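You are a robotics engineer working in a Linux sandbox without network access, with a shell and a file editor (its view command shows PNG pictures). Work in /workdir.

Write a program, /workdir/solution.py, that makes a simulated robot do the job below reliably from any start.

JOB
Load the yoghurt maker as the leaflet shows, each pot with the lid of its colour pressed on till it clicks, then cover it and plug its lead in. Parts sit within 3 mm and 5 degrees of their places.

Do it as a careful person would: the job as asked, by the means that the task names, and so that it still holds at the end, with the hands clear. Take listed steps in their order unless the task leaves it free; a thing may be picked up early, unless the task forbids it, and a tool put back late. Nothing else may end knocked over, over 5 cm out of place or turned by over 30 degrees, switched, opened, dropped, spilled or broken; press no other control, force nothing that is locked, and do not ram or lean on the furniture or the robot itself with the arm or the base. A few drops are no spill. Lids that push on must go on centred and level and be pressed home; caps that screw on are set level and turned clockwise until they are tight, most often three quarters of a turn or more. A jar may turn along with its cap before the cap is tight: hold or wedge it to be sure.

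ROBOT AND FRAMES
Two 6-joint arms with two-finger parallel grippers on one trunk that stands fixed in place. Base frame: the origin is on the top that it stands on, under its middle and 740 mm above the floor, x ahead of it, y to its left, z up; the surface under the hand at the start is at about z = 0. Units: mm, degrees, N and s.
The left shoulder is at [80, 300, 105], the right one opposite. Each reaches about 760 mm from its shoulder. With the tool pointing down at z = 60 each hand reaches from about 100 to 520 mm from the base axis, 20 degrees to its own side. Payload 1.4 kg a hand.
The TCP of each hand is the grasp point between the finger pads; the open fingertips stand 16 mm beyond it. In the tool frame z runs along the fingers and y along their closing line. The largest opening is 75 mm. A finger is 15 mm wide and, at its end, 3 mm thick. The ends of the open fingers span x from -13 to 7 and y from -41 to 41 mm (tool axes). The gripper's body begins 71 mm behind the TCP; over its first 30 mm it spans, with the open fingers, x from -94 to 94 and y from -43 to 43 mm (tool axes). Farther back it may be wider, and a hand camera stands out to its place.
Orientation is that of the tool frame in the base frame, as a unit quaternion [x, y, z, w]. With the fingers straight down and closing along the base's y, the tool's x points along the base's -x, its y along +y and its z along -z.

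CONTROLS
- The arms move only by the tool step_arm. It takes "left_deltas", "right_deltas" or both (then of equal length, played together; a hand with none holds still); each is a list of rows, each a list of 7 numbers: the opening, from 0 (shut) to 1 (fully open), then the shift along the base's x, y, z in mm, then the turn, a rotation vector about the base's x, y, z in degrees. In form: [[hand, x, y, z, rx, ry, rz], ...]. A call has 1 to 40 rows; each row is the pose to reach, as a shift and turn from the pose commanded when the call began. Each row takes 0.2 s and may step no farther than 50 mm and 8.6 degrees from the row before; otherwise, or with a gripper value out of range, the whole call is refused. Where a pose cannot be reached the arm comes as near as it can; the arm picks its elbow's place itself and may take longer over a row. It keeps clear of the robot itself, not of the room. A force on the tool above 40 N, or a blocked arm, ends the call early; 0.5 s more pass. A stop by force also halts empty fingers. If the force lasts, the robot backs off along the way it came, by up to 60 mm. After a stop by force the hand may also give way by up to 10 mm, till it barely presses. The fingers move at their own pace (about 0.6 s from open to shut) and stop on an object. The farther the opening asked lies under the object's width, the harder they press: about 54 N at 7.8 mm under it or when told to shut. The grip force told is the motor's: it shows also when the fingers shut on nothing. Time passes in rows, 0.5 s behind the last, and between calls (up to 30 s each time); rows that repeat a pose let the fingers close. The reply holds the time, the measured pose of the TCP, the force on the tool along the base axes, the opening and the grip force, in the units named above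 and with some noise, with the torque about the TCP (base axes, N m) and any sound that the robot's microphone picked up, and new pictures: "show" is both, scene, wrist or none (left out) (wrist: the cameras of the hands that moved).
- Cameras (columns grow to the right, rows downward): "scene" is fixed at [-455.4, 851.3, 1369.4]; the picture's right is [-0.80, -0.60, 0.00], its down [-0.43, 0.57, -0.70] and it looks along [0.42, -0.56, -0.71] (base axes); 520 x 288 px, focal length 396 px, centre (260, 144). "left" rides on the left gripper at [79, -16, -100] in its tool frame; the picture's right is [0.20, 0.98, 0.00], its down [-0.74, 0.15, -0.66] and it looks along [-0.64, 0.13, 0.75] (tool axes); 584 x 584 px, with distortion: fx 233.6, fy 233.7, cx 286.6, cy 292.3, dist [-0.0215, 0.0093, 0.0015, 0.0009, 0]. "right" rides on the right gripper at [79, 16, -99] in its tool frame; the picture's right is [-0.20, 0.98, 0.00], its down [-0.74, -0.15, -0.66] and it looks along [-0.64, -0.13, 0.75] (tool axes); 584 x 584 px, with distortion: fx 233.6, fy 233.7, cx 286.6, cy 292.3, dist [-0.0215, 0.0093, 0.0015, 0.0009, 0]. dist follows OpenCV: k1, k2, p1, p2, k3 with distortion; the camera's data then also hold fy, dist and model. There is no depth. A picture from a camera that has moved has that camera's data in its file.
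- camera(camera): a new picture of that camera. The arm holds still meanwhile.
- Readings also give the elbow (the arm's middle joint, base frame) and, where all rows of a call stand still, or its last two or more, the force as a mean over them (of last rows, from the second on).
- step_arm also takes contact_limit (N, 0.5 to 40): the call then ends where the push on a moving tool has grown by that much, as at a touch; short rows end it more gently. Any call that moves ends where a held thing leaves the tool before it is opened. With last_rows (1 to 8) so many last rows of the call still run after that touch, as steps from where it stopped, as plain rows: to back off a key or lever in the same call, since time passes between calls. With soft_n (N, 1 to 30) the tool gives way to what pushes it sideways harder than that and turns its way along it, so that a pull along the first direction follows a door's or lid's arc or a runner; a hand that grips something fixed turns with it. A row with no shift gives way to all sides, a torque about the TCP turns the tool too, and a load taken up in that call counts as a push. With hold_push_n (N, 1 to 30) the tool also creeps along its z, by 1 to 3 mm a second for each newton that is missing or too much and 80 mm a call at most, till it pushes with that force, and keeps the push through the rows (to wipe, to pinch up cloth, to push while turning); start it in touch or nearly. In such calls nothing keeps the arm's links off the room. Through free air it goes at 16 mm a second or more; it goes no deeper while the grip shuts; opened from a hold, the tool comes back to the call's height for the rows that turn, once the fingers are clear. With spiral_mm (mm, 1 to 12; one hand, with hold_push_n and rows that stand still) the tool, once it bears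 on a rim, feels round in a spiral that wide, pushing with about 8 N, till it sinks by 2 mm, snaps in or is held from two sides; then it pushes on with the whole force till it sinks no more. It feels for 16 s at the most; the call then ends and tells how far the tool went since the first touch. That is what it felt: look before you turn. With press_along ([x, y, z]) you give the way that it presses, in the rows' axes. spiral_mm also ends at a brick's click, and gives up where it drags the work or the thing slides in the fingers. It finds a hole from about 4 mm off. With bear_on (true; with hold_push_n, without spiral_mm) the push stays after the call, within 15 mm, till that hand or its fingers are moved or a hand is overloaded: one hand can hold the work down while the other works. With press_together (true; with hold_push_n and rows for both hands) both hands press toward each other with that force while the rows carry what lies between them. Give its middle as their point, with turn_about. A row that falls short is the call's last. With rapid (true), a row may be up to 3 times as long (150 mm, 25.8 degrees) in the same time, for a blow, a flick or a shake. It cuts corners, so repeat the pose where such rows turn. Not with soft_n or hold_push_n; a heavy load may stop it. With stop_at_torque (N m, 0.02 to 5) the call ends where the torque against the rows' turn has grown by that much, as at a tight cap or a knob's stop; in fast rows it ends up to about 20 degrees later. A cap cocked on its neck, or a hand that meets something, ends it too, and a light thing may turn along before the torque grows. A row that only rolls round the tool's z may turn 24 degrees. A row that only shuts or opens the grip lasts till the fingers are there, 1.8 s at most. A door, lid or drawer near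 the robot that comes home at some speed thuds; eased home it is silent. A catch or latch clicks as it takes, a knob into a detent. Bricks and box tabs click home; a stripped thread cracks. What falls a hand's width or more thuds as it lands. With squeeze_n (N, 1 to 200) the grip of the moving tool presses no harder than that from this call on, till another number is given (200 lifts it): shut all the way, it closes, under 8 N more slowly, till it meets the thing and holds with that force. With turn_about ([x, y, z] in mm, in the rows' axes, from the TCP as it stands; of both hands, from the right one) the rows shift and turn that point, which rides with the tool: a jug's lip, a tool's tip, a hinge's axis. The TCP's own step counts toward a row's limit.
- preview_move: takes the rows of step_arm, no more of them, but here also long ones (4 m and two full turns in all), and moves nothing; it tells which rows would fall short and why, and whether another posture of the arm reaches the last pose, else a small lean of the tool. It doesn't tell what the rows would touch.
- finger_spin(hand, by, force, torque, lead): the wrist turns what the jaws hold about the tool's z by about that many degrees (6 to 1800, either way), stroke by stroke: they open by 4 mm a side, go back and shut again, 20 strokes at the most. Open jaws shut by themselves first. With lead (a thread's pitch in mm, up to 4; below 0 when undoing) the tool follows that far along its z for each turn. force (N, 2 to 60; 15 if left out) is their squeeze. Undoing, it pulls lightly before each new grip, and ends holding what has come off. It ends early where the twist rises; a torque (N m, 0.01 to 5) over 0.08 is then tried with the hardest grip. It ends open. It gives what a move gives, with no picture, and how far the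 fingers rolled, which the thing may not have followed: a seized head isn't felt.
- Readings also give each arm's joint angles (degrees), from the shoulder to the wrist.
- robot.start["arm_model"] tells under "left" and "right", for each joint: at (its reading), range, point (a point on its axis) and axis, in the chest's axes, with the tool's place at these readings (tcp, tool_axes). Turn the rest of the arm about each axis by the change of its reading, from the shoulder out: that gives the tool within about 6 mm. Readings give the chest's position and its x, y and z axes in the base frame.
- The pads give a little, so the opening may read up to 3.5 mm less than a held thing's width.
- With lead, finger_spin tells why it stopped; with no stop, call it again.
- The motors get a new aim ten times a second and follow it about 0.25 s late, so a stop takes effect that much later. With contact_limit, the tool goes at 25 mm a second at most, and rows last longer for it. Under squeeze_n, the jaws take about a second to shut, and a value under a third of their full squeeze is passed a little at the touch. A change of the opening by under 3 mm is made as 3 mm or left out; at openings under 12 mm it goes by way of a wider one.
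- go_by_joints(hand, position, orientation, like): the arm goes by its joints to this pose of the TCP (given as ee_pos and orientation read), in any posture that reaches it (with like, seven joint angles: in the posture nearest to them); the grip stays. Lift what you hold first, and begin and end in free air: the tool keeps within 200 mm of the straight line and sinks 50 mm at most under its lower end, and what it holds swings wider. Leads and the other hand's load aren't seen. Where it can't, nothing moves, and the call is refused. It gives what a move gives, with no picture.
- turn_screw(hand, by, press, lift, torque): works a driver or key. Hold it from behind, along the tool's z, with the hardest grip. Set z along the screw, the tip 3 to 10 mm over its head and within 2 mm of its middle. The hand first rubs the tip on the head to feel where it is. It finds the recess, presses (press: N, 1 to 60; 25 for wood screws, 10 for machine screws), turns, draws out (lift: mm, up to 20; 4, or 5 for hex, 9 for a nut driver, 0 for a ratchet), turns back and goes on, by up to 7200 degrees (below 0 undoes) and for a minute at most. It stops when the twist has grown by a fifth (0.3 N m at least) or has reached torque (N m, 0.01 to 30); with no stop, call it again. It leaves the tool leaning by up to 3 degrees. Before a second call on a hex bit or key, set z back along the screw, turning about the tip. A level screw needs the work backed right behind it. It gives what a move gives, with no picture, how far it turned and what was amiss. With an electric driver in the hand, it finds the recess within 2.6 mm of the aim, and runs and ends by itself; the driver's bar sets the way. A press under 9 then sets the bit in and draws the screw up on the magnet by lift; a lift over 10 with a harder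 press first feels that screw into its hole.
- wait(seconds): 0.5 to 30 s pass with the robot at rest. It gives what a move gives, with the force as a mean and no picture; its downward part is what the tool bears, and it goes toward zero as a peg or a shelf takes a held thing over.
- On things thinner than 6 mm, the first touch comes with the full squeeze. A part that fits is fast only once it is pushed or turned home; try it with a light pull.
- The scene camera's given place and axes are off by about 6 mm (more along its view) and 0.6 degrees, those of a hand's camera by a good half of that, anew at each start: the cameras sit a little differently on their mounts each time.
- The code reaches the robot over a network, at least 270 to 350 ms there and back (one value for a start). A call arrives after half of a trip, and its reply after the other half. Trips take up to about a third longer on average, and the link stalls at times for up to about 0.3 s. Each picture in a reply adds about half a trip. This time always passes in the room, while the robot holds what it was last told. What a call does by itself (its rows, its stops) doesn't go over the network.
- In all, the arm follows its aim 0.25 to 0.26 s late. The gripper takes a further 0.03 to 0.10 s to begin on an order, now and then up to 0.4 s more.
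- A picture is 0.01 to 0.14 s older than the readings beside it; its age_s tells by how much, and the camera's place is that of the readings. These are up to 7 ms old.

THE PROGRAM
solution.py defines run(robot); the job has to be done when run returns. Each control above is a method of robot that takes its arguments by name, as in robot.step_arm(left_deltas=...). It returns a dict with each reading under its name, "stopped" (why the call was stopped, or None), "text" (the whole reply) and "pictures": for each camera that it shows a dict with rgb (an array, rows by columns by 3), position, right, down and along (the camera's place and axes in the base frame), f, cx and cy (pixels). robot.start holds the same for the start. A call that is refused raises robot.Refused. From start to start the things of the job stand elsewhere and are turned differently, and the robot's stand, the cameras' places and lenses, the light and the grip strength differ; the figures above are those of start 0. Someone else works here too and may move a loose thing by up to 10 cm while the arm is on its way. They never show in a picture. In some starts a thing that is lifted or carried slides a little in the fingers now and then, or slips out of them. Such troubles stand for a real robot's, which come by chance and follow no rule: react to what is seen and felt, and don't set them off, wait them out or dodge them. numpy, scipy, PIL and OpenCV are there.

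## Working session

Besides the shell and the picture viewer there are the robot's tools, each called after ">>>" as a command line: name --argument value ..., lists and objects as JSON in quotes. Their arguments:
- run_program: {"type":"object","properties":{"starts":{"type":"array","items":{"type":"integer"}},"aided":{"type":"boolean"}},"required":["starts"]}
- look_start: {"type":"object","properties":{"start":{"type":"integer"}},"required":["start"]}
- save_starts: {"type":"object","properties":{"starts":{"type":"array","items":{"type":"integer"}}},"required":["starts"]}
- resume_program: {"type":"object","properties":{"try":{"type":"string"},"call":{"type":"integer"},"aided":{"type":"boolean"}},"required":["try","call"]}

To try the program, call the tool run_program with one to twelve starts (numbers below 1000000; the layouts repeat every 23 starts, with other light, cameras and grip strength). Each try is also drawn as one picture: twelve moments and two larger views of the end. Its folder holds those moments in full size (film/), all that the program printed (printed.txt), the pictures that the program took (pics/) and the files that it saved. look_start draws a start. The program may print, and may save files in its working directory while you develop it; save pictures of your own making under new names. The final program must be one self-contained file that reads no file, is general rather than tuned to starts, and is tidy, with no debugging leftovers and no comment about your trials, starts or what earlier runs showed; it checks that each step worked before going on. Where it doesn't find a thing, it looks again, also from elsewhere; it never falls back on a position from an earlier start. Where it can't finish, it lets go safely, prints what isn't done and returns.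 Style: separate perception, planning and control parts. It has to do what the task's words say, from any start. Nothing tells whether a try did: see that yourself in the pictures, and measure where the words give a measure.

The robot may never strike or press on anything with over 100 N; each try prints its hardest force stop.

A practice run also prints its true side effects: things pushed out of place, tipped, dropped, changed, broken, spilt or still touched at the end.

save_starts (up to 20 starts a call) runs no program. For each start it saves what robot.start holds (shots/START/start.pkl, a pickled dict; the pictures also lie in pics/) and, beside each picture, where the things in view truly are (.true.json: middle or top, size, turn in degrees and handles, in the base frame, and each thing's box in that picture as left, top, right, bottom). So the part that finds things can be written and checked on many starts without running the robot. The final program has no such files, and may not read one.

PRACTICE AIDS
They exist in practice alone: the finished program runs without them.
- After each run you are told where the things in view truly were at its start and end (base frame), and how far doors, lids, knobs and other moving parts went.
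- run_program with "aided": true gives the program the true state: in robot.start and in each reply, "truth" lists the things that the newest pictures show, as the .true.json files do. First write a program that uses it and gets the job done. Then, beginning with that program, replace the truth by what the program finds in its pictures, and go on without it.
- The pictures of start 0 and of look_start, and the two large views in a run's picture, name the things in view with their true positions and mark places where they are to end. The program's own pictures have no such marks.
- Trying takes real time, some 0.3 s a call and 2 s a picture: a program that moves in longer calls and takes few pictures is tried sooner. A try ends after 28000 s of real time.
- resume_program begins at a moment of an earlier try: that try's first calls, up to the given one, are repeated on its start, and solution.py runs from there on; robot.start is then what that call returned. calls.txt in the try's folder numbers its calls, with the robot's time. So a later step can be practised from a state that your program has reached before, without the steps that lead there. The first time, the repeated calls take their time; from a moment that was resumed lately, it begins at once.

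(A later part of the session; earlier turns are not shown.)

```bash
cd /workdir && cat src/40_shapes.py src/45_find.py
```

```text
# =============================================================================
# Perception: the shapes of the things
# =============================================================================

# A thing's frame lies in the middle of its foot. The maker's x points to its socket, the plug's to its nose.
RADIUS = {"pot": 27.3, "lid": 28.0, "maker": 115.0, "cover": 107.0, "plug": 24.0}
HEIGHT = {"pot": 64.0, "lid": 16.0, "maker": 52.0, "cover": 84.0, "plug": 16.0}
MIDDLE = {"pot": 58.0, "lid": 8.0, "maker": 44.0, "cover": 75.0, "plug": 8.0}
WELLS = np.vstack([np.zeros(3), 72 * unit(np.arange(6) * 60.0)])
WELL_FLOOR, DECK, FILL_LEVEL, LID_SEAT = 24.0, 44.0, 58.0, 76.5
PLUG_SEAT = standing((149.0, 0.0, 14.0), 180)
PLUG_NOSE = 11.0
PLUG_BOXES = [((-15.6, -9.4, 0.5), (15.6, 9.4, 15.6)), ((15, -6.8, 4.5), (26.8, 6.8, 11.5)),
              ((-27, -3.5, 5), (-15, 3.5, 11))]


@dataclass(eq=False)
class Thing:
    kind: str
    colour: str
    pose: np.ndarray
    error: float = 10.0     # how far its place may be off
    support: float = 0.0    # how much the pictures vouch for it

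    @property
    def place(self):
        return self.pose[:3, 3]

    @property
    def name(self):
        return f"{self.colour} {self.kind}" if self.kind in ("pot", "lid") else self.kind

    @property
    def blocker(self):
        """The cylinder that it hides things behind."""
        if self.kind == "cover":
            return raised(self.pose, 60), 16.0, 24.0
        return self.pose, RADIUS[self.kind], HEIGHT[self.kind]

    @property
    def solids(self):
        """Upright cylinders (x, y, radius, top) that fill it out."""
        parts = {"maker": [(0, 0, 115, 48), (117, 0, 20, 36), (0, 85, 45, 42)],
                 "cover": [(0, 0, 107, 52), (0, 0, 85, 61), (0, 0, 16, 84)], "plug": [(0, 0, 14, 16)]}
        return [(*apply(self.pose, (x, y, 0))[:2], radius, self.place[2] + top)
                for x, y, radius, top in parts.get(self.kind, [(0, 0, RADIUS[self.kind], HEIGHT[self.kind])])]

    def edges(self, eye):
        """Samples of its edges that show from an eye in its own frame."""
        if self.kind in ("pot", "lid"):
            return (pot_edges if self.kind == "pot" else lid_edges)(eye, self.colour)
        return {"maker": maker_edges, "cover": cover_edges, "plug": plug_edges}[self.kind](eye)


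def flanks(radius, foot, top, tone, eye, count=4):
    """The two upright outlines of a cylinder."""
    half = math.degrees(math.acos(min(1.0, radius / length(eye[:2]))))
    left, right = radius * unit(bearing(eye) - half), radius * unit(bearing(eye) + half)
    return np.vstack([edge(left + top * UP, left + foot * UP, tone, count),
                      edge(right + foot * UP, right + top * UP, tone, count)])


def lid_edges(eye, colour):
    tone = TONES[colour]
    return np.vstack([arc(27.6, 14.7, tone, eye, -1), arc(27.6, 0.5, tone, eye, 1)])


def pot_edges(eye, colour):
    """The yoghurt's surface and the label. A white label is faint, so the yoghurt's foot stands in for it."""
    tone = np.array(TONES[colour])
    rows = [arc(21.5, FILL_LEVEL, TONES["white"], eye, -1), flanks(27.3, 23.8, 44.1, tone, eye)]
    if colour != "white":
        return np.vstack(rows + [arc(27.3, 44.1, -tone, eye, 1), arc(27.3, 23.8, tone, eye, 1)])
    rows.append(arc(21.5, FILL_LEVEL, LIGHT, eye, 1, count=24))
    if eye[2] > 1.8 * length(eye[:2]):
        return np.vstack(rows + [arc(27.3, 23.8, tone, eye, 1)])
    return np.vstack(rows + [arc(23.1, 2.5, tone, eye, 1), flanks(25.1, 7, 21, tone, eye, 3)])


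def maker_edges(eye):
    rows = [arc(114.7, 51.3, ANY, eye, -1, count=90)]
    for well in WELLS:
        rows += [arc(29.7, DECK, ANY, eye, 1, well, 30), arc(28.2, 41.2, ANY, eye, -1, well, 30)]
    return np.vstack(rows)


def knob_edges(eye):
    return np.vstack([arc(14.0, 83.8, ANY, eye, -1, count=32), flanks(15.7, 69.5, 82.5, ANY, eye, 6),
                      arc(11.7, 60.3, (-0.6, 0, -0.6), eye, 1, count=32)])


def cover_edges(eye):
    return np.vstack([knob_edges(eye), arc(107.0, 0.5, (0, -0.5, -0.5), eye, 1, count=40)])


def crosses_box(eye, points, low, high):
    """Which sight lines through the points meet a box, before or behind them."""
    ray = points - eye
    ray = np.where(np.abs(ray) < 1e-9, 1e-9, ray)
    one, other = (low - eye) / ray, (high - eye) / ray
    return np.minimum(one, other).max(1) < np.maximum(one, other).min(1)


def box_outline(boxes, tone, eye, spacing):
    """The outline of a group of boxes, each given by two opposite corners."""
    rows = [np.zeros((0, 9))]
    for (low, high), axis, out_i, out_j in product(boxes, range(3), (-1, 1), (-1, 1)):
        i, j = (axis + 1) % 3, (axis + 2) % 3
        start = np.array(low, float)
        start[i], start[j] = (high if out_i > 0 else low)[i], (high if out_j > 0 else low)[j]
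        end = start.copy()
        end[axis] = high[axis]
        faces_i, faces_j = (eye - start)[i] * out_i > 0, (eye - start)[j] * out_j > 0
        if faces_i == faces_j:
            continue
        if (out_i * out_j > 0) != faces_i:
            start, end = end, start
        part = edge(start, end, tone, max(1, int(length(end - start) / spacing) - 1))
        for other in boxes:
            if other != (low, high):
                part = part[~crosses_box(eye, part[:, :3], np.subtract(other[0], 0.7), np.add(other[1], 0.7))]
        rows.append(part)
    return np.vstack(rows)


def plug_edges(eye):
    return box_outline(PLUG_BOXES, (0, -0.5, -0.5), eye, 2.5)


def boss_edges(eye):
    """The outline of the socket's boss where it stands out against the table."""
    rows = box_outline([((105, -16.7, 8.7), (132.4, 16.7, 35.3))], TONES["white"], eye, 1.5)
    return rows[~crosses_cylinder(eye, eye + 2 * (rows[:, :3] - eye), RADIUS["maker"] + 1.5, HEIGHT["maker"] + 1)]


def stack_edges(parts, eye):
    """The edges of things that stand together in the maker's frame and hide each other."""
    every = []
    for part in parts:
        rows = part.edges(apply(inverse(part.pose), eye))
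        rows[:, :3], rows[:, 3:6] = apply(part.pose, rows[:, :3]), rows[:, 3:6] @ part.pose[:3, :3].T
        for other in parts:
            if other is not part and other.kind in ("pot", "lid"):
                rows = rows[~crosses_cylinder(eye - other.place, rows[:, :3] - other.place,
                                              RADIUS[other.kind], HEIGHT[other.kind])]
        every.append(rows)
    return np.vstack(every)


def rings(radii, z, count=16):
    return np.vstack([radius * unit(np.arange(count) * 360 / count) + z * UP for radius in radii])


def front(radius, levels, eye):
    """Points on the side of a cylinder that faces the eye."""
    return np.vstack([radius * unit(bearing(eye) + np.linspace(-50, 50, 9)) + z * UP for z in levels])


def looks_right(view, thing):
    """Whether the picture has the thing's colours where they belong."""
    eye = apply(inverse(thing.pose), view.eye)
    colour = "pale" if thing.colour == "white" else thing.colour

    def share(name, points):
        return view.share(name, apply(thing.pose, points))

    if thing.colour == "white" and eye[2] - MIDDLE[thing.kind] > 3.5 * length(eye[:2]):
        return False    # from straight above, any pot looks like a white lid
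    on_table = not share("table", front(39, (0,), eye)) < 0.35
    if thing.kind == "pot":
        label = front(27, (28, 34, 40), eye)
        if thing.colour == "white":
            labelled = on_table and share("table", label) < 0.3 and share("yellow", label) + share("purple", label) < 0.1
        else:
            labelled = share(colour, label) > 0.5
        return labelled and share("pale", rings((6, 12, 17), FILL_LEVEL)) > 0.85
    if thing.kind == "lid":
        return on_table and share(colour, rings((6, 13, 19, 24), 15)) > 0.85
    if thing.kind == "cover":
        return (share("green", front(14, (71, 75, 79), eye)) > 0.6 and share("green", rings((45, 70, 95), 55)) < 0.15
                and not share("table", front(107, (8, 20, 32), eye)) < 0.5)
    beside = [(x, y, 0) for x in (-12, 0, 12, 24) for y in (-30, 30)]
    return share("dark", rings((3, 6), 16, 8)) > 0.8 and share("table", beside) > 0.45



# =============================================================================
# Perception: finding things in pictures
# =============================================================================

CELL, SIGHT = 5.0, 880.0
GRID = np.stack(np.meshgrid(np.arange(-120, 950, CELL), np.arange(-900, 901, CELL), [0.0], indexing="ij"), -1)[:, :, 0]


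def overhead(view, name, z):
    """A colour class as seen from above on a level plane, and where that plane is seen."""
    pixels = view.project(GRID + z * UP)
    seen = view.sample(view.clear, pixels) * (np.linalg.norm(GRID - view.eye, axis=2) < SIGHT)
    return view.sample(view.classes[name], pixels) * seen, seen


def overhead_of_all(views, name, z):
    parts = [overhead(view, name, z) for view in views]
    seen = sum(part[1] for part in parts)
    return sum(part[0] for part in parts) / np.maximum(seen, 1), np.minimum(seen, 1)


def ring_share(layer, inner, outer, least=0.5):
    """For each cell, the class's share in a ring round it; nan where too little is seen."""
    steps = np.arange(-(outer // CELL), outer // CELL + 1) * CELL
    distance = np.hypot(*np.meshgrid(steps, steps))
    kernel = ((distance >= inner) & (distance <= outer)).astype(np.float32)
    hits, seen = (cv2.filter2D(part, -1, kernel / kernel.sum(), borderType=cv2.BORDER_CONSTANT) for part in layer)
    return np.where(seen > least, hits / np.maximum(seen, 1e-6), np.nan)


def peaks(score, least, apart, most):
    """Places of the best local maxima of a score over the grid."""
    score = cv2.GaussianBlur(np.nan_to_num(score, nan=0.0), (0, 0), 1)
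    cells = np.argwhere((score == ndimage.maximum_filter(score, int(apart / CELL))) & (score > least))
    places = []
    for cell in sorted(map(tuple, cells), key=lambda cell: -score[cell]):
        if all(length(GRID[cell] - other) > apart / 2 for other in places):
            places.append(GRID[cell])
    return places[:most]


def round_spots(view, name, z, radius, most, margin=8):
    """Places where a colour class fills a disc and little of the ring round it, the nearest first."""
    layer = overhead(view, name, z)
    inside, around = ring_share(layer, 0, radius), ring_share(layer, radius + margin, radius + margin + 8, 0.3)
    return sorted(peaks(np.where(inside > 0.6, inside - around, 0), 0.3, 45, most),
                  key=lambda place: length(place - view.eye))


def pot_spots(view):
    """Places with a white disc over them, or with a pale top over something that stands out on the table."""
    table = overhead(view, "table", 6)
    upright = (ring_share(table, 0, 18) < 0.3) & (ring_share(overhead(view, "pale", FILL_LEVEL), 0, 17) > 0.8)
    feet = peaks(np.where(upright, ring_share(table, 31, 39), 0), 0.3, 45, 12)
    return round_spots(view, "white", FILL_LEVEL, 19, 14) + feet


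@dataclass(eq=False)
class Sighting:
    """One thing in one picture."""
    view: View
    kind: str
    colour: str
    local: np.ndarray   # its middle in the camera's frame
    yaw: float
    share: float

    @property
    def place(self):
        """Where its sight line puts its foot on the table."""
        ray = self.view.camera[:3, :3] @ self.local
        return (self.view.eye + ray * (MIDDLE[self.kind] - self.view.eye[2]) / ray[2]) * [1, 1, 0]

    @property
    def error(self):
        """How far that place may be off."""
        return 1 + 0.008 * length(self.local) ** 2 / max(self.view.eye[2] - MIDDLE[self.kind], 1)


def sighting(view, thing, share):
    local = apply(inverse(view.camera) @ thing.pose, MIDDLE[thing.kind] * UP)
    return Sighting(view, thing.kind, thing.colour, local, bearing(thing.pose[:, 0]), share)


def reaches_for(view, place, doubt):
    """Search widths in pixels that narrow down from a doubt in mm."""
    widest = 2 + 1.2 * doubt * view.focal[0] / length(view.eye - place)
    return [reach for reach in (24, 16, 10, 6, 4) if reach < widest + 2] + [3, 2, 2]


def fit_standing(view, thing, doubt, rise):
    """A thing on the table as this picture has it, with the share of its edges found; None if it is not there."""
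    freedom = [doubt, doubt, rise, 0, 0, 12 if thing.kind == "plug" else 0]
    fit = fit_edges(view, thing.edges, thing.pose, freedom, reaches_for(view, thing.place, doubt))
    found = replace(thing, pose=fit.pose)
    if fit.share > 0.63 and fit.count >= 14 and abs(found.place[2]) < 4 + 3 * rise and looks_right(view, found):
        return found, fit.share
    return None


def plug_ways(view, place):
    """The likeliest turns of a plug lying here: its lead leaves at the tail."""
    def evidence(yaw):
        pose = standing(place, yaw)
        body = [(x, y, 10) for x in (-12, 0, 12) for y in (-6, 0, 6)] + [(22, 0, 8), (-22, 0, 8), (-30, 0, 5)]
        around = [(x, y, 4) for x in (-10, 0, 10) for y in (-19, 19)] + [(40, y, 4) for y in (-8, 0, 8)]
        return np.nan_to_num(view.share("dark", apply(pose, body)) - view.share("dark", apply(pose, around)))

    best = max(range(0, 360, 15), key=evidence)
    return best, best + 180


def has_lead(view, plug):
    """Whether more that is dark lies behind the plug than before it."""
    def dark(x):
        points = [(x * ahead, y, 4) for ahead in (36, 42, 48, 54) for y in range(-14, 15, 2)]
        return np.nan_to_num(1 - view.share("table", apply(plug.pose, points)))

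    return dark(-1) > dark(1) + 0.03


def candidates(view):
    """Guesses at things in a picture, as lists of alternatives."""
    for place in pot_spots(view):
        label = place + front(27, (28, 34, 40), view.eye - place)
        colours = [colour for colour in ("yellow", "purple") if view.share(colour, label) > 0.15] or ["white"]
        yield [Thing("pot", colour, standing(place)) for colour in colours]
    for colour in ("yellow", "purple", "white"):
        for place in round_spots(view, colour, 10, 26, 8):
            yield [Thing("lid", colour, standing(place))]
    for place in round_spots(view, "green", MIDDLE["cover"], 13, 4, 20):
        yield [Thing("cover", "green", standing(place))]
    for place in round_spots(view, "dark", 10, 9, 4, 22):
        yield [Thing("plug", "dark", standing(place, yaw)) for yaw in plug_ways(view, place)]


def find_things(view, slack):
    """Sightings of loose things; slack is the doubt in the camera's tilt, in degrees."""
    found, blockers = [], list(view.blockers)
    for guesses in candidates(view):
        rise = 1.5 + math.radians(slack) * length(guesses[0].place - view.eye)
        fits = [fit for fit in (fit_standing(view, guess, rise + 8, rise) for guess in guesses)
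                if fit and (fit[0].kind != "plug" or has_lead(view, fit[0]))]
        if fits:
            thing, share = max(fits, key=lambda fit: fit[1])
            found.append(sighting(view, thing, share))
            view.blockers.append(thing.blocker)
    view.blockers = blockers
    return found


def group(sightings, gate):
    """Sort sightings into groups that show the same thing."""
    groups = []
    for one in sorted(sightings, key=lambda one: one.error):
        near = [(length(one.place - members[0].place), index) for index, members in enumerate(groups)
                if (members[0].kind, members[0].colour) == (one.kind, one.colour)
                and all(other.view is not one.view for other in members)]
        if near and min(near)[0] < gate(one):
            groups[min(near)[1]].append(one)
        else:
            groups.append([one])
    return groups


def fit_maker(view, pose, doubt, shape=maker_edges):
    """The maker's pose in this view, starting from one that may be off by doubt."""
    return fit_edges(view, shape, pose, [doubt, doubt, 2.5, 0.6, 0.6, doubt * 0.7], reaches_for(view, pose[:3, 3], doubt))


def socket_evidence(views, pose):
    """How well a boss and, a quarter turn on, a panel stand out from the maker in this pose."""
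    boss = [[x, y, 28.0] for x in (120, 124, 128) for y in (-9, 0, 9)]
    panel = [[x, 119.0, z] for x in (-30, -20, -10, 0, 10, 20, 30) for z in (14, 22, 30)]
    beside = [[x, y, 28.0] for x in (124, 128) for y in (-32, -28, 28, 32)]
    score = 0.0
    for view in views:
        kept, view.blockers = view.blockers, [(pose, RADIUS["maker"], HEIGHT["maker"])]
        score += np.nan_to_num(view.share("table", apply(pose, beside)) - 2 * view.share("table", apply(pose, boss)))
        score += np.nan_to_num(2 * view.share("green", apply(pose, panel)))
        view.blockers = kept
    return score


def find_maker(views):
    """The empty maker's pose, or None."""
    inside = ring_share(overhead_of_all(views, "pale", DECK), 0, 100)
    around = ring_share(overhead_of_all(views, "table", DECK), 125, 150, 0.3)
    for place in peaks(np.where(inside > 0.6, inside + around, 0), 0.9, 150, 3):
        whole = apply(standing(place), rings((50, 100), DECK))
        best = max(views, key=lambda view: view.sees(whole).mean() / length(view.eye - place))
        fit = max((fit_maker(best, standing(place, yaw), 12) for yaw in range(0, 60, 10)), key=lambda fit: fit.count)
        if fit.share > 0.55 and fit.count > 60:
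            pose = standing(fit.pose[:3, 3] * [1, 1, 0], bearing(fit.pose[:, 0]))
            return max((pose @ turn(2, 60 * k) for k in range(6)), key=lambda pose: socket_evidence(views, pose))
    return None


def maker_sightings(views, pose):
    """For every other outer well, its sightings in the views that show the maker well."""
    fits = [(view, fit_maker(view, pose, 6)) for view in views]
    return [[sighting(view, Thing("maker", "white", fit.pose @ shift(*well)), fit.share)
             for view, fit in fits if fit.share > 0.55 and fit.count > 70] for well in WELLS[1::2]]
```

```bash
cd /workdir && cat src/50_calibrate.py src/55_scene.py src/60_room.py
```

```text
# =============================================================================
# Perception: where the arms truly are
# =============================================================================

class Calibration:
    """An arm's camera mount, the offsets of its six joints and the shift and tilt of its foot."""
    EXPECTED = np.array([0.7, 0.8, 0.8, 2.5, 2.0, 2.5, 7.0, 4.0, 3.0, 0.4, 0.8])

    def __init__(self, linkage):
        self.linkage, self.mount = linkage, None
        self.adopt(np.zeros(len(self.EXPECTED)))

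    def adopt(self, offsets):
        self.offsets = offsets.copy()
        base = shift(*self.linkage.base)
        self.foot = base @ twist(np.r_[offsets[6:], 0]) @ inverse(base)
        self.unfoot = inverse(self.foot)

    def tool(self, joints):
        """The true tool pose at these joint readings."""
        return self.foot @ self.linkage.forward(joints + self.offsets[:6])

    def joints(self, tool):
        """The joint readings at which the tool truly has this pose."""
        return self.linkage.joints(self.unfoot @ tool) - self.offsets[:6]

    def room(self, tool):
        """How far the joints stay from their limits in this pose; below zero if it is out of reach."""
        true = self.linkage.joints(self.unfoot @ tool)
        return min(self.linkage.room(true - self.offsets[:6]), true[2] - self.linkage.LOW[2])


def calibrate(shots, groups):
    """Set the joint offsets so that all sightings of each thing agree.

    shots maps each view to its arm's calibration and the joints as they were read.
    """
    arms = list(dict.fromkeys(arm for arm, _ in shots.values()))
    views = list(shots)
    every = [(index, one) for index, members in enumerate(groups) for one in members]
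    if not every:
        return
    thing = np.array([index for index, _ in every])
    shot = np.array([views.index(one.view) for _, one in every])
    local = np.array([one.local for _, one in every])
    height = np.array([MIDDLE[one.kind] for _, one in every])
    distance = np.linalg.norm(local, axis=1)[:, None]
    doubt = np.array([[{"maker": 0.01, "lid": 0.02}.get(one.kind, 0.05)] for _, one in every])
    across, along = 1 + 0.006 * distance, 1 + doubt * distance * (1 + distance / 400)
    split = len(Calibration.EXPECTED) * len(arms)

    def set_offsets(x):
        for arm, offsets in zip(arms, x[:split].reshape(len(arms), -1)):
            arm.adopt(offsets)
        for view, (arm, joints) in shots.items():
            view.tool = arm.tool(joints)

    def misses(x):
        set_offsets(x)
        cameras = np.array([view.camera for view in views])[shot]
        ray = np.einsum("nij,nj->ni", cameras[:, :3, :3], local / distance)
        miss = cameras[:, :3, 3] + ray * distance - np.c_[x[split:].reshape(-1, 2)[thing], height]
        deep = ray * (miss * ray).sum(1)[:, None]
        scaled = (miss - deep) / across + deep / along
        softened = scaled / (1 + (scaled ** 2).sum(1)[:, None] / 9) ** 0.35
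        return np.r_[softened.ravel(), x[:split] / np.tile(Calibration.EXPECTED, len(arms))]

    start = np.concatenate([arm.offsets for arm in arms] + [members[0].place[:2] for members in groups])
    set_offsets(least_squares(misses, start, max_nfev=25, x_scale="jac").x)


def calibrate_by_survey(shots):
    """Calibrate the arms on the things that a round of pictures shows. Returns the maker's pose, or None."""
    views = list(shots)

    def repeated(sightings, gate):
        return [members for members in group(sightings, gate) if len(members) > 1]

    coloured = [one for view in views for one in find_things(view, 3) if one.colour in ("yellow", "purple")]
    calibrate(shots, repeated(coloured, lambda one: 20 + 6 * one.error))
    calibrate(shots, repeated(coloured, lambda one: 20 + 3 * one.error))
    maker = find_maker(views)
    if maker is None:
        return None
    wells = [members for members in maker_sightings(views, maker) if members]
    for view in views:
        view.blockers = [(maker, RADIUS["maker"], HEIGHT["maker"])]
    sightings = [one for view in views for one in find_things(view, 1)]
    for view in views:
        view.blockers = []
    calibrate(shots, wells + repeated(sightings, lambda one: 15 + 2 * one.error))
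    return find_maker(views)


# =============================================================================
# Perception: the map of the table
# =============================================================================

def pose_in_hand(tool, thing):
    """How a standing thing sits between the fingers that have just shut on it, in the tool frame."""
    heading = bearing(np.cross(tool[:3, 1], UP))
    yaw = heading + 180 if thing.kind == "plug" else heading
    pose = inverse(tool) @ standing(thing.place, yaw)
    up = pose[:3, 2] * [1, 0, 1] / math.hypot(pose[0, 2], pose[2, 2])
    across = np.array([0.0, math.copysign(1, pose[1, 1]), 0.0])
    pose[:3, :3], pose[1, 3] = np.transpose([np.cross(across, up), across, up]), 0.0
    return pose


def measure_load(view, load):
    """Update a held thing's pose in the tool frame: it can slide along the fingers and pivot between them."""
    pivot = shift(0, 0, MIDDLE[load.kind] - 8)

    def shape(eye):
        rows = load.edges(apply(pivot, eye))
        return rows - np.r_[pivot[:3, 3], np.zeros(6)]

    fits = [fit_edges(view, shape, view.tool @ load.pose @ pivot, [doubt, 0.3, doubt, 0, doubt * 0.7, 0], reaches)
            for doubt, reaches in ((1.5, (4, 3, 2, 2)), (5, (20, 14, 10, 6, 4, 3, 2, 2)))]
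    fit = fits[1] if fits[1].count > 1.15 * fits[0].count else fits[0]
    if fit.share > 0.55:
        load.pose = inverse(view.tool) @ fit.pose @ inverse(pivot)


class Scene:
    """What the pictures so far tell: the maker, what is in it, the loose things and the bare table."""

    def __init__(self):
        self.maker = None
        self.fitted = []    # things in or on the maker, posed in its frame
        self.loose = []
        self.hints = []     # places where something went missing
        self.bare = np.zeros(GRID.shape[:2], bool)

    def on_maker(self, part):
        return replace(part, pose=self.maker.pose @ part.pose)

    def things(self):
        """Everything known, posed in the base frame."""
        return self.loose + [self.maker] + [self.on_maker(part) for part in self.fitted] if self.maker else self.loose

    def solids(self, without=()):
        return [solid for thing in self.things() if thing not in without for solid in thing.solids]

    def of_kind(self, kind, colour):
        """The loose things of this sort that are worth going to."""
        things = [thing for thing in self.loose if (thing.kind, thing.colour) == (kind, colour)]
        most = max((thing.support for thing in things), default=0)
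        return [thing for thing in things if thing.support > min(0.5 * most, 0.7)]

    def take_in(self, view, held=None):
        """Bring the map up to date with a picture."""
        view.blockers = [thing.blocker for thing in self.things() + [held] if thing and thing not in self.loose]
        self.loose = [thing for thing in self.loose if not self._is_gone(view, thing)]
        for one in find_things(view, 0.7):
            self._add(one)
        view.blockers = []
        table, seen = overhead(view, "table", 0)
        near = np.linalg.norm(GRID - view.eye, axis=2) < 2.3 * view.eye[2]
        self.bare |= ndimage.binary_erosion((table > 0.7) & (seen > 0.9) & near, iterations=2)

    @staticmethod
    def _is_gone(view, thing):
        size = 6 if thing.kind in ("cover", "plug") else 16
        if length(view.eye - thing.place) > 25 * size or thing.error > size:
            return False
        return view.share("table", apply(thing.pose, rings((size, 1.5 * size), MIDDLE[thing.kind]))) > 0.9

    def _add(self, one):
        if apart(one.place, self.maker.place) < RADIUS["maker"] + 15:
            return
        pose, support = standing(one.place, one.yaw), one.share / one.error ** 0.5
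        for thing in sorted(self.loose, key=lambda thing: length(thing.place - one.place)):
            gate = min(70, 15 + 2 * (thing.error + one.error))
            if (thing.kind, thing.colour) == (one.kind, one.colour) and apart(thing.place, one.place) < gate:
                thing.support += support
                if one.error < max(thing.error, 3.5):
                    thing.pose, thing.error = pose, one.error
                return
        if one.error < 5:
            self.loose = [thing for thing in self.loose if "plug" in (thing.kind, one.kind)
                          or apart(thing.place, one.place) > RADIUS[thing.kind] + RADIUS[one.kind] - 20]
        self.loose.append(Thing(one.kind, one.colour, pose, one.error, support))

    def confirm(self, view, thing, doubt):
        """Measure a loose thing in a close picture. False if it is not where it was."""
        view.blockers = [other.blocker for other in self.things() if other is not thing and other.error < 8]
        fit = fit_standing(view, thing, doubt, 5.0)
        view.blockers = []
        if fit:
            thing.pose, thing.error, thing.support = fit[0].pose, 1.5, thing.support + 1
        return bool(fit)

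    def forget(self, thing):
        self.loose = [other for other in self.loose if other is not thing]
        self.hints.append(thing.place)

    def lifted(self, thing):
        self.loose.remove(thing)
        self.bare |= np.linalg.norm(GRID - thing.place, axis=2) < RADIUS[thing.kind] + 15

    def _fit_stack(self, view, held, starts):
        """The best fit of the maker, with what stands in it, from (pose, doubt) starts. False if there is none."""
        parts = [Thing("maker", "white", np.eye(4))] + [part for part in self.fitted if part.kind in ("pot", "lid")]
        view.blockers = [held.blocker] if held else []
        fits = [fit_maker(view, pose, doubt, lambda eye: stack_edges(parts, eye)) for pose, doubt in starts]
        view.blockers = []
        fit = max(fits, key=lambda fit: fit.count * fit.share, default=None)
        if fit is None or fit.share < 0.5 or fit.count < 35:
            return False
        self.maker.pose = standing(apply(fit.pose, DECK * UP) - DECK * UP, bearing(fit.pose[:, 0]))
        return True

    def track_maker(self, view, held=None, doubt=5.0):
        """Measure the maker in a close picture. False if it does not show where it was."""
        return self._fit_stack(view, held, [(self.maker.pose, doubt / 2), (self.maker.pose, doubt)])

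    def relocate_maker(self, view, held=None):
        """Find the maker some way from where it was."""
        steps = np.arange(-105, 106, 15)
        return self._fit_stack(view, held, [(shift(x, y, 0) @ self.maker.pose, 10.0)
                                            for x, y in product(steps, steps) if math.hypot(x, y) < 112])

    def track_socket(self, view, held):
        """Measure the socket's boss from above."""
        view.blockers = [(held.pose, 18.0, HEIGHT["plug"])]
        fits = [fit_edges(view, boss_edges, self.maker.pose, [doubt, doubt, 0.3, 0, 0, 0.3], reaches)
                for doubt, reaches in ((2, (5, 3, 2, 2)), (6, (20, 14, 10, 6, 4, 3, 2)))]
        view.blockers = []
        fit = max(fits, key=lambda fit: fit.count)
        if fit.share > 0.55 and fit.count > 15:
            self.maker.pose = fit.pose
        return fit.share > 0.55 and fit.count > 15

    def admit(self, view, part):
        """Count a part, posed in the maker's frame, as fitted if the picture shows it there."""
        thing = self.on_maker(part)
        fit = fit_edges(view, thing.edges, thing.pose, [3, 3, 2, 0, 0, 0], (8, 5, 3, 2))
        if fit.share > 0.3:
            self.fitted.append(part)
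        return fit.share > 0.3

    def has_room(self, thing, place):
        return all(apart(solid, place) > solid[2] + RADIUS[thing.kind] + 8 for solid in self.solids([thing]))

    def free_spots(self, thing):
        """Places on the bare table with room for the thing and for fingers round it."""
        bare = self.bare if thing.kind != "cover" else ndimage.binary_closing(self.bare, iterations=5)
        room = ndimage.distance_transform_edt(bare, CELL)
        for x, y, radius, _ in self.solids([thing]):
            room = np.minimum(room, np.hypot(GRID[..., 0] - x, GRID[..., 1] - y) - radius - 25)
        return GRID[::3, ::3][room[::3, ::3] > RADIUS[thing.kind] - 4]

# =============================================================================
# Planning: the room that a hand needs
# =============================================================================

FIXTURES = [(0, 0, 55, 900), (60, 300, 66, 220), (60, -300, 66, 220)]   # the mast and the arms' feet
JOINT_MARGIN, LEAST_GAP = 4.0, 1.5


def hand_balls(arm, opening):
    """Balls (x, y, z, radius) in the tool frame that trace the fingers, the body, the wrist and the camera."""
    z = np.arange(16.0, -72, -8)
    far, near, thick = (np.interp(z, (-71, -57, -40, -27, -14, 1.6, 16), sizes) for sizes in (
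        (-62, -56, -44, -36, -27, -16.6, -6.5), (11, 11, 10.4, 9.7, 9, 7.7, 6.5), (21.5, 21.5, 15, 10.5, 6, 4.4, 2.5)))
    fingers = [np.c_[x, side * (opening / 2 + y), z, 0 * z]
               for x in (far, (far + near) / 2, near) for y in (0 * z, thick) for side in (1, -1)]
    body = list(product((-94, -42, 11), (-43, 0, 43), (-71, -101), (0,)))
    camera = (*apply(arm.calibration.mount, (0, 0, -8)), 21)
    return np.vstack(fingers + [body, (-44, 0, -135, 35), (-44, 0, -175, 35), camera])


def load_balls(load):
    """Points round the foot of a held thing, in the tool frame."""
    if load is None:
        return np.zeros((0, 4))
    return np.c_[apply(load.pose, rings((RADIUS[load.kind],), 0)), np.zeros(16)]


def gaps(poses, balls, solids):
    """For each upright cylinder, how near the balls come to it in these tool poses."""
    solids = np.array(solids, float)
    if not len(poses) or not len(balls):
        return np.full(len(solids), np.inf)
    points = np.vstack([apply(pose, balls[:, :3]) for pose in poses])[:, None]
    aside = np.hypot(points[..., 0] - solids[:, 0], points[..., 1] - solids[:, 1]) - solids[:, 2]
    above = points[..., 2] - solids[:, 3]
    distance = np.where((aside > 0) & (above > 0), np.hypot(aside, above), np.maximum(aside, above))
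    return (distance - np.tile(balls[:, 3], len(poses))[:, None]).min(0)


@dataclass
class Shaft:
    """The way up from a working pose to the height of travel."""
    pose: np.ndarray
    offsets: np.ndarray     # shifts of the pose, by growing height
    cost: float = 0.0

    def at(self, height):
        x, y = (np.interp(height, self.offsets[:, 2], self.offsets[:, axis]) for axis in (0, 1))
        return shift(x, y, height) @ self.pose

    @property
    def height(self):
        return self.offsets[-1, 2]

    @property
    def top(self):
        return self.at(self.height)

    def between(self, start, end):
        """Poses from one height to another."""
        return [self.at(height) for height in np.linspace(start, end, 2 + int(abs(end - start) / 20))]


def shaft_over(arm, pose, balls, ceiling, margin=JOINT_MARGIN):
    """Straight up till all balls are over the ceiling, but drawn in where the reach ends. None if there is no way."""
    rise = max(0.0, ceiling - (apply(pose, balls[:, :3])[:, 2] - balls[:, 3]).min())
    inward = unit(bearing(arm.linkage.base - pose[:3, 3]))
    offsets, pull = [], 0.0
    for height in np.linspace(0, rise, 1 + math.ceil(rise / 12)):
        while arm.calibration.room(shift(*(height * UP + pull * inward)) @ pose) < margin:
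            pull += 4
            if pull > 1.4 * height:
                return None
        offsets.append(height * UP + pull * inward)
    return Shaft(pose, np.array(offsets))


def stance(arm, swing, radius, z, tilt):
    """A pose that faces away from the arm's foot."""
    return hand_pose(arm.linkage.base + radius * unit(swing) + z * UP, swing, tilt)


class Space:
    """Finds free ways for a hand among the things of a scene."""

    def __init__(self, scene):
        self.scene = scene

    @property
    def ceiling(self):
        """The height over which hands and loads travel."""
        return max([118.0] + [solid[3] + 22 for solid in self.scene.solids()])

    def best_shaft(self, arm, choices, opening, without=(), load=None, floor=0.0):
        """Of (cost, pose) choices, the shaft that costs least once tight spots count too; None if all are blocked."""
        hand, carried, ceiling = hand_balls(arm, opening), load_balls(load), self.ceiling
        solids = self.scene.solids(without) + FIXTURES + [(0, 0, 9999, floor)]
        best = None
        for cost, pose in sorted(choices, key=lambda choice: choice[0]):
            if best and cost >= best.cost:
                break
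            shaft = shaft_over(arm, pose, np.vstack([hand, carried]), ceiling)
            if shaft is None:
                continue
            poses = [shift(*offset) @ pose for offset in shaft.offsets]
            drawn_in = [pose for pose, offset in zip(poses, shaft.offsets) if offset[:2].any()]
            free = np.minimum(gaps(poses, hand, solids), gaps(drawn_in, carried, solids) - 4)
            if free.min() >= LEAST_GAP:
                shaft.cost = (cost + 3 * (np.maximum(1 - free / 12, 0) ** 2).sum() + length(shaft.offsets[-1, :2]) / 40
                              + max(0.0, 1 - arm.calibration.room(pose) / 20) * 2)
                best = min(best or shaft, shaft, key=lambda shaft: shaft.cost)
        return best

    def way_up(self, arm, balls):
        """From where the tool is to the height of travel."""
        shaft = shaft_over(arm, arm.tool, balls, self.ceiling, min(1.0, arm.calibration.room(arm.tool)))
        return shaft.between(0, shaft.height) if shaft else line(arm.tool, raised(arm.tool, 80))

    def route(self, arm, end, opening, load=None):
        """Up, round the arm's foot where nothing is in the way, and on to a pose at the height of travel."""
        balls = np.vstack([hand_balls(arm, opening), load_balls(load)])
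        base, up = arm.linkage.base, self.way_up(arm, balls)
        start, solids = up[-1], self.scene.solids() + FIXTURES

        def at_radius(pose, radius):
            return shift(*(unit(bearing(pose[:3, 3] - base)) * (radius - apart(pose[:3, 3], base)))) @ pose

        direct = sweep(base, start, end)
        nearer = min(apart(start[:3, 3], base), apart(end[:3, 3], base), 450)
        detours = [[]] if apart(start[:3, 3], end[:3, 3]) < 80 else []
        detours += [[at_radius(start, radius), at_radius(end, radius)] for radius in (nearer, 300, 210)]
        detours += [[at_radius(direct[int(part * len(direct))], radius)]
                    for part in (0.5, 0.25, 0.75) for radius in (300, 240, 180)]
        for wanted, detour in product((10.0, 1.0), detours):
            stops = [start, *detour, end]
            path = [pose for one, other in zip(stops, stops[1:]) for pose in sweep(base, one, other)]
            needed = np.minimum(gaps([start, end], balls, solids) - 3, wanted)
            if min(map(arm.calibration.room, path)) > min(0.0, arm.calibration.room(start), arm.calibration.room(end)) - 2:
                if (gaps(path, balls, solids) > needed).all():
                    return up + [start] + path
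        raise Trouble(f"the {arm.name} hand finds no free way")
```

```bash
cd /workdir && cat src/65_plan.py src/70_control.py
```

```text
# =============================================================================
# Planning: grips and moves
# =============================================================================

@dataclass
class Grip:
    height: float       # over the thing's foot
    width: float
    approach: float     # the opening on the way to it
    release: float      # the opening that lets it go
    fitting_tilt: float  # the most that the hand may lean when it fits the thing into the maker


GRIPS = {"pot": Grip(39, 53.3, 75, 64, 35), "lid": Grip(12.5, 54.4, 75, 66, 45), "cover": Grip(77, 31, 60, 55, 45),
         "plug": Grip(10, 18.9, 45, 40, 5), "maker": Grip(36, 20.7, 40, 40, 10)}
TILTS = (15, 10, 20, 5, 25, 0, 30, 35, 40, 45, 50, 55, 60, 64, 68, 72, 76)
WEB = 36.0              # from the maker's middle to the wall between two wells
PLUG_FORCE = 30.0


def grip_pose(kind, tilt):
    """The tool in the frame of a thing that it grips, heading along x. A level hand holds by its very tips."""
    level = max(0.0, tilt - 55) / 20
    return hand_pose((GRIPS[kind].height + 4 * level) * UP, 0, tilt) @ shift(0, 0, -9 - 4 * level)


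def tilt_cost(tilt):
    return abs(tilt - 14) / 10


@dataclass
class Move:
    """What to do with a thing next: "fit" it into the maker, "stage" it nearer, or "drag" it into reach."""
    action: str
    arm: object
    thing: Thing
    pick: Shaft
    goal: np.ndarray
    cost: float


def cheapest(moves):
    return min(filter(None, moves), key=lambda move: move.cost, default=None)


class Planner(Space):
    """Chooses arms, grips and places."""

    def __init__(self, scene, arms):
        super().__init__(scene)
        self.arms = arms

    def nearest_arm(self, place):
        return min(self.arms, key=lambda arm: apart(arm.linkage.base, place))

    def site(self, arm, place, grip, opening, **options):
        """The best shaft to a round thing's place, from any side."""
        outward = bearing(place - arm.linkage.base)
        choices = [(abs(aside) / 45, standing(place, outward + aside) @ grip) for aside in range(-90, 91, 15)]
        return self.best_shaft(arm, choices, opening, **options)

    def drop_site(self, arm, load, place, without=()):
        """The best shaft down which a held thing, posed in the tool frame, gets to a place."""
        return self.site(arm, place, inverse(load.pose), GRIPS[load.kind].release, load=load, without=without)

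    def carry(self, action, arm, thing, goal, original=None):
        """The best way for one arm to take a thing to a goal in one grip, or None."""
        best = None
        for tilt in TILTS:
            if action == "fit" and tilt > GRIPS[thing.kind].fitting_tilt or best and tilt_cost(tilt) >= best.cost:
                continue
            grip = grip_pose(thing.kind, tilt)
            pick = self.site(arm, thing.place, grip, GRIPS[thing.kind].approach, without=[original], floor=thing.place[2])
            drop = pick and self.drop_site(arm, replace(thing, pose=inverse(grip)), goal, [thing, original])
            if drop:
                best = cheapest([best, Move(action, arm, thing, pick, goal, tilt_cost(tilt) + pick.cost + drop.cost)])
        return best

    def spots(self, thing, arm):
        """Free places, the handiest for this arm and for the one at the maker first."""
        fitter = self.nearest_arm(self.scene.maker.place)

        def cost(spot):
            ranges = [apart(spot, one.linkage.base) for one in (arm, fitter)]
            return (sum(max(0, 260 - far) * 3 + max(0, far - 330) for far in ranges)
                    + 3 * max(0.0, 170 - length(spot)) + 0.2 * apart(spot, thing.place))

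        spread = []
        for spot in sorted(self.scene.free_spots(thing), key=cost):
            if len(spread) < 12 and all(apart(spot, other) > 40 for other in spread):
                spread.append(spot)
        return spread

    def staging(self, arm, thing, goal):
        """A move to a free place from which the thing can be fitted."""
        fitter = self.nearest_arm(self.scene.maker.place)
        if not self.carry("stage", arm, thing, thing.place):
            return None
        for spot in self.spots(thing, arm):
            move = self.carry("stage", arm, thing, spot)
            if move and self.carry("fit", fitter, replace(thing, pose=standing(spot)), goal, thing):
                return move
        return None

    def dragging(self, thing):
        """A move that draws a lid nearer under the shut fingertips, with the camera out to one side."""
        arm = self.nearest_arm(thing.place)
        outward, far = bearing(thing.place - arm.linkage.base), apart(thing.place, arm.linkage.base)
        tip = thing.place + HEIGHT["lid"] * UP - 10 * unit(outward)
        choices = [(tilt / 10, hand_pose(tip, outward, tilt, roll) @ shift(0, 0, -20))
                   for tilt in (45, 52, 58, 64, 70) for roll in (90, -90)]
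        pick = self.best_shaft(arm, choices, 0, without=[thing])
        if pick is None or far < 400:
            return None
        goal = thing.place - np.clip(far - 570, 50, 120) * unit(outward)
        path = line(pick.pose, shift(*(goal - thing.place)) @ pick.pose, 10)
        free = np.array([gaps([pose], hand_balls(arm, 0), self.scene.solids([thing])).min() > 5 for pose in path])
        share = np.cumprod(free).mean()
        return Move("drag", arm, thing, pick, thing.place + share * (goal - thing.place), pick.cost) if share > 0.25 else None

    def next_move(self, tasks):
        """The best move for any of several (thing, goal) pairs, and the pair's goal."""
        fitter = self.nearest_arm(self.scene.maker.place)
        tasks = sorted(tasks, key=lambda task: apart(task[0].place, fitter.linkage.base))
        move = cheapest(self.carry("fit", fitter, thing, goal) for thing, goal in tasks)
        for thing, goal in tasks:
            move = move or cheapest(self.staging(arm, thing, goal) for arm in self.arms)
        return move or cheapest(self.dragging(thing) for thing, _ in tasks if thing.kind == "lid")

    def plugging(self, plug, maker, without=()):
        """The best grip for taking the plug to the socket of a maker in this pose and pushing it home, or None.

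        The hand heads towards the lead, so that its camera looks down on the socket.
        """
        seat = maker @ PLUG_SEAT
        tail, anchor = apply(seat, (-70, 0, 0)), apply(plug.pose, (-450, 0, 0))
        if crosses_cylinder(anchor - maker[:3, 3], tail[None] - maker[:3, 3], RADIUS["maker"] + 10, 99).any():
            return None
        strain = (max(0.0, apart(tail, anchor) - 420) / 15 + (apart(seat[:3, 3], plug.place) / 120) ** 4
                  + (wrap(bearing(seat[:, 0]) - bearing(plug.pose[:, 0])) / 90) ** 2)
        moves = []
        for arm, tilt in product(self.arms, (0, 3, GRIPS["plug"].fitting_tilt)):
            grip = turn(2, 180) @ grip_pose("plug", tilt)
            joints = arm.calibration.joints(seat @ grip)
            room = min(arm.linkage.room(joints + arm.linkage.give(joints, PLUG_FORCE * seat[:3, 0])),
                       *(arm.calibration.room(seat @ shift(*offset) @ grip) for offset in ((0, 0, 0), (-30, 0, 25))))
            pick = room > 1 and self.best_shaft(arm, [(0.0, plug.pose @ grip)], GRIPS["plug"].approach, without,
                                                floor=plug.place[2])
            if pick:
                cost = strain + pick.cost + tilt / 10 + 2 * max(0.0, 1 - room / 10)
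                moves.append(Move("fit", arm, plug, pick, seat[:3, 3], cost))
        return cheapest(moves)

    def maker_turn(self, plug):
        """By how much to turn the maker for the plug to reach its socket; not at all if that will do."""
        options = [(move.cost + abs(angle) / 90 + 2 * bool(angle), angle) for angle in range(-180, 181, 5)
                   for move in [self.plugging(plug, self.scene.maker.pose @ turn(2, angle), self.scene.loose)] if move]
        if not options:
            raise Trouble("there is no way to get the plug into the socket")
        return min(options)[1]

    def stroke(self, angle):
        """A grip on a wall between two wells by which the empty maker can be turned that far."""
        maker = self.scene.maker
        arm, choices = self.nearest_arm(maker.place), []
        for wall, side, tilt in product(range(0, 360, 60), (90, -90), (0, 5, 10)):
            grip = turn(2, wall) @ standing((WEB, 0, 0), side) @ grip_pose("maker", tilt)
            end = maker.pose @ turn(2, angle) @ grip
            if shaft_over(arm, end, hand_balls(arm, 40), self.ceiling):
                choices.append((tilt / 10 + 2 * max(0.0, 1 - arm.calibration.room(end) / 20), maker.pose @ grip))
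        pick = self.best_shaft(arm, choices, GRIPS["maker"].approach, without=[maker])
        if pick is None:
            raise Trouble("there is no way to take hold of the maker")
        return Move("turn", arm, maker, pick, maker.place, pick.cost)

    def lookout(self, place, arm=None):
        """An arm, and a pose from which its camera has a near look at a place."""
        arm = arm or self.nearest_arm(place)
        radius = float(np.clip(apart(place, arm.linkage.base) - 70, 190, 560))
        tilt = np.interp(radius, (300, 560), (15, 48))
        return arm, stance(arm, bearing(place - arm.linkage.base), radius, self.ceiling + 60, tilt)


# =============================================================================
# Control: moving soft arms precisely
# =============================================================================

def read_pose(reply, name):
    pose = shift(*reply[name + "_ee_pos"])
    pose[:3, :3] = Rotation.from_quat(reply[name + "_orientation"]).as_matrix()
    return pose


def stated_mount(reply, name):
    picture = reply["pictures"][name]
    camera = shift(*picture["position"])
    camera[:3, :3] = Rotation.from_matrix(np.transpose([picture[axis] for axis in ("right", "down", "along")])).as_matrix()
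    return inverse(read_pose(reply, name)) @ camera


class Arm:
    """One arm. It is told true poses, and corrects what its soft joints leave over."""
    ROW_SHIFT, ROW_TURN, CALL_ROWS = 46.0, 8.0, 40
    TOUCH, BLOCKED = 5.0, 14.0

    def __init__(self, robot, name):
        self.robot, self.name = robot, name
        self.linkage = Linkage(name)
        self.calibration = Calibration(self.linkage)
        self.calibration.mount = stated_mount(robot.start, name)
        self.note(robot.start)
        self.aim, self.asked_opening = self.read, FULL_OPENING
        self.load = None        # the held thing, posed in the tool frame
        self.snapped = False    # whether a snap was heard since this was last reset

    def note(self, reply):
        self.reply, self.read = reply, read_pose(reply, self.name)
        self.joints = self.linkage.joints(self.read)
        self.opening = reply[self.name + "_grip_width"]
        self.force = np.array(reply[self.name + "_ft_force"])

    @property
    def tool(self):
        return self.calibration.tool(self.joints)

    def view(self):
        """What the hand camera shows; the last call's picture if it has one."""
        if self.name not in self.reply.get("pictures", {}):
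            self.send([self.aim], look=True)
        return View(self.reply["pictures"][self.name], self.calibration.mount, self.tool, self.opening)

    def as_read(self, pose):
        return self.linkage.forward(self.calibration.joints(pose))

    def send(self, aims, look=False):
        """Play aims as rows."""
        poses = [self.aim]
        for aim in aims:
            poses += line(poses[-1], aim, self.ROW_SHIFT, self.ROW_TURN)
        for first in range(0, len(poses) - 1, self.CALL_ROWS):
            part = poses[first + 1:first + 1 + self.CALL_ROWS]
            rows = [[self.asked_opening / FULL_OPENING, *map(float, difference(poses[first], pose))] for pose in part]
            show = {"show": "wrist"} if look and part[-1] is poses[-1] else {}
            self.note(self.robot.step_arm(**{self.name + "_deltas": rows}, **show))
            sounds = " ".join(row for row in self.reply["text"].splitlines() if row.startswith("heard"))
            self.snapped |= "snap" in sounds or "click" in sounds
            self.aim = self.read if self.reply["stopped"] else part[-1]
            if self.reply["stopped"]:
                raise Trouble(f"the {self.name} arm was stopped: {self.reply['stopped']}")

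    def follow(self, path, look=False):
        """Move through true poses, leaving the joints' lag as it comes."""
        aims = [self.as_read(pose) for pose in path]
        self.send(aims + aims[-1:], look)
        miss = difference(self.read, self.aim)
        if length(miss[:3]) > 24 or length(miss[3:]) > 6:
            self.aim = self.read
            self.send(aims[-1:] * 2, look)

    def nudge(self, pose, look=False):
        """Move straight to a true pose nearby, keeping up the lead that the aim has now."""
        change = difference(self.read, self.as_read(pose))
        if length(change[3:]) < 0.9:
            change[3:] = 0
        aim = moved(self.aim, change)
        self.send(line(self.aim, aim, 12) + [aim], look)

    def settle(self, pose, within=0.7, rise=4.0, tries=5):
        """Nudge the tool until the readings put it straight over or under the pose."""
        for _ in range(tries):
            miss = difference(self.tool, pose)
            if length(miss[:2]) < within and abs(miss[2]) < rise and length(miss[3:]) < 1.3:
                return
            self.nudge(raised(pose, -miss[2]) if abs(miss[2]) < rise else pose)
            if self.force[2] > self.BLOCKED + 6:
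                raise Trouble(f"the {self.name} hand met something")

    def sink(self, shaft, beyond=0.0):
        """Feel down a shaft to its foot, or that much beyond. Returns the height at which the tool stopped."""
        for _ in range(40):
            height = self.tool[2, 3] - shaft.pose[2, 3]
            if height < 0.8 - beyond or self.force[2] > (self.TOUCH if height < 6 else self.BLOCKED):
                break
            self.nudge(shaft.at(max(height - np.clip(height / 2, 2.5, 6), -beyond)))
        return self.tool[2, 3] - shaft.pose[2, 3]

    def lead(self):
        """How far the motors' aim is ahead of the joints."""
        return self.linkage.joints(self.aim) - self.joints

    def short_of(self, goal, way):
        return float((goal[:3, 3] - self.tool[:3, 3]) @ way)

    def bear(self, goal, way, force, lead):
        """Push along a way with a force beyond that of the given lead, keeping in line with the goal."""
        joints = self.calibration.joints(shift(*(-self.short_of(goal, way) * way)) @ goal)
        aim = self.linkage.forward(joints + lead + self.linkage.give(joints, force * way))
        self.send(line(self.aim, aim, 6) + [aim] * 2)

    def set_opening(self, opening, look=False):
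        self.asked_opening = opening
        self.send([self.aim] * 3, look)

    def holds(self, kind):
        return self.asked_opening == 0 and abs(self.opening - GRIPS[kind].width) < 4
```

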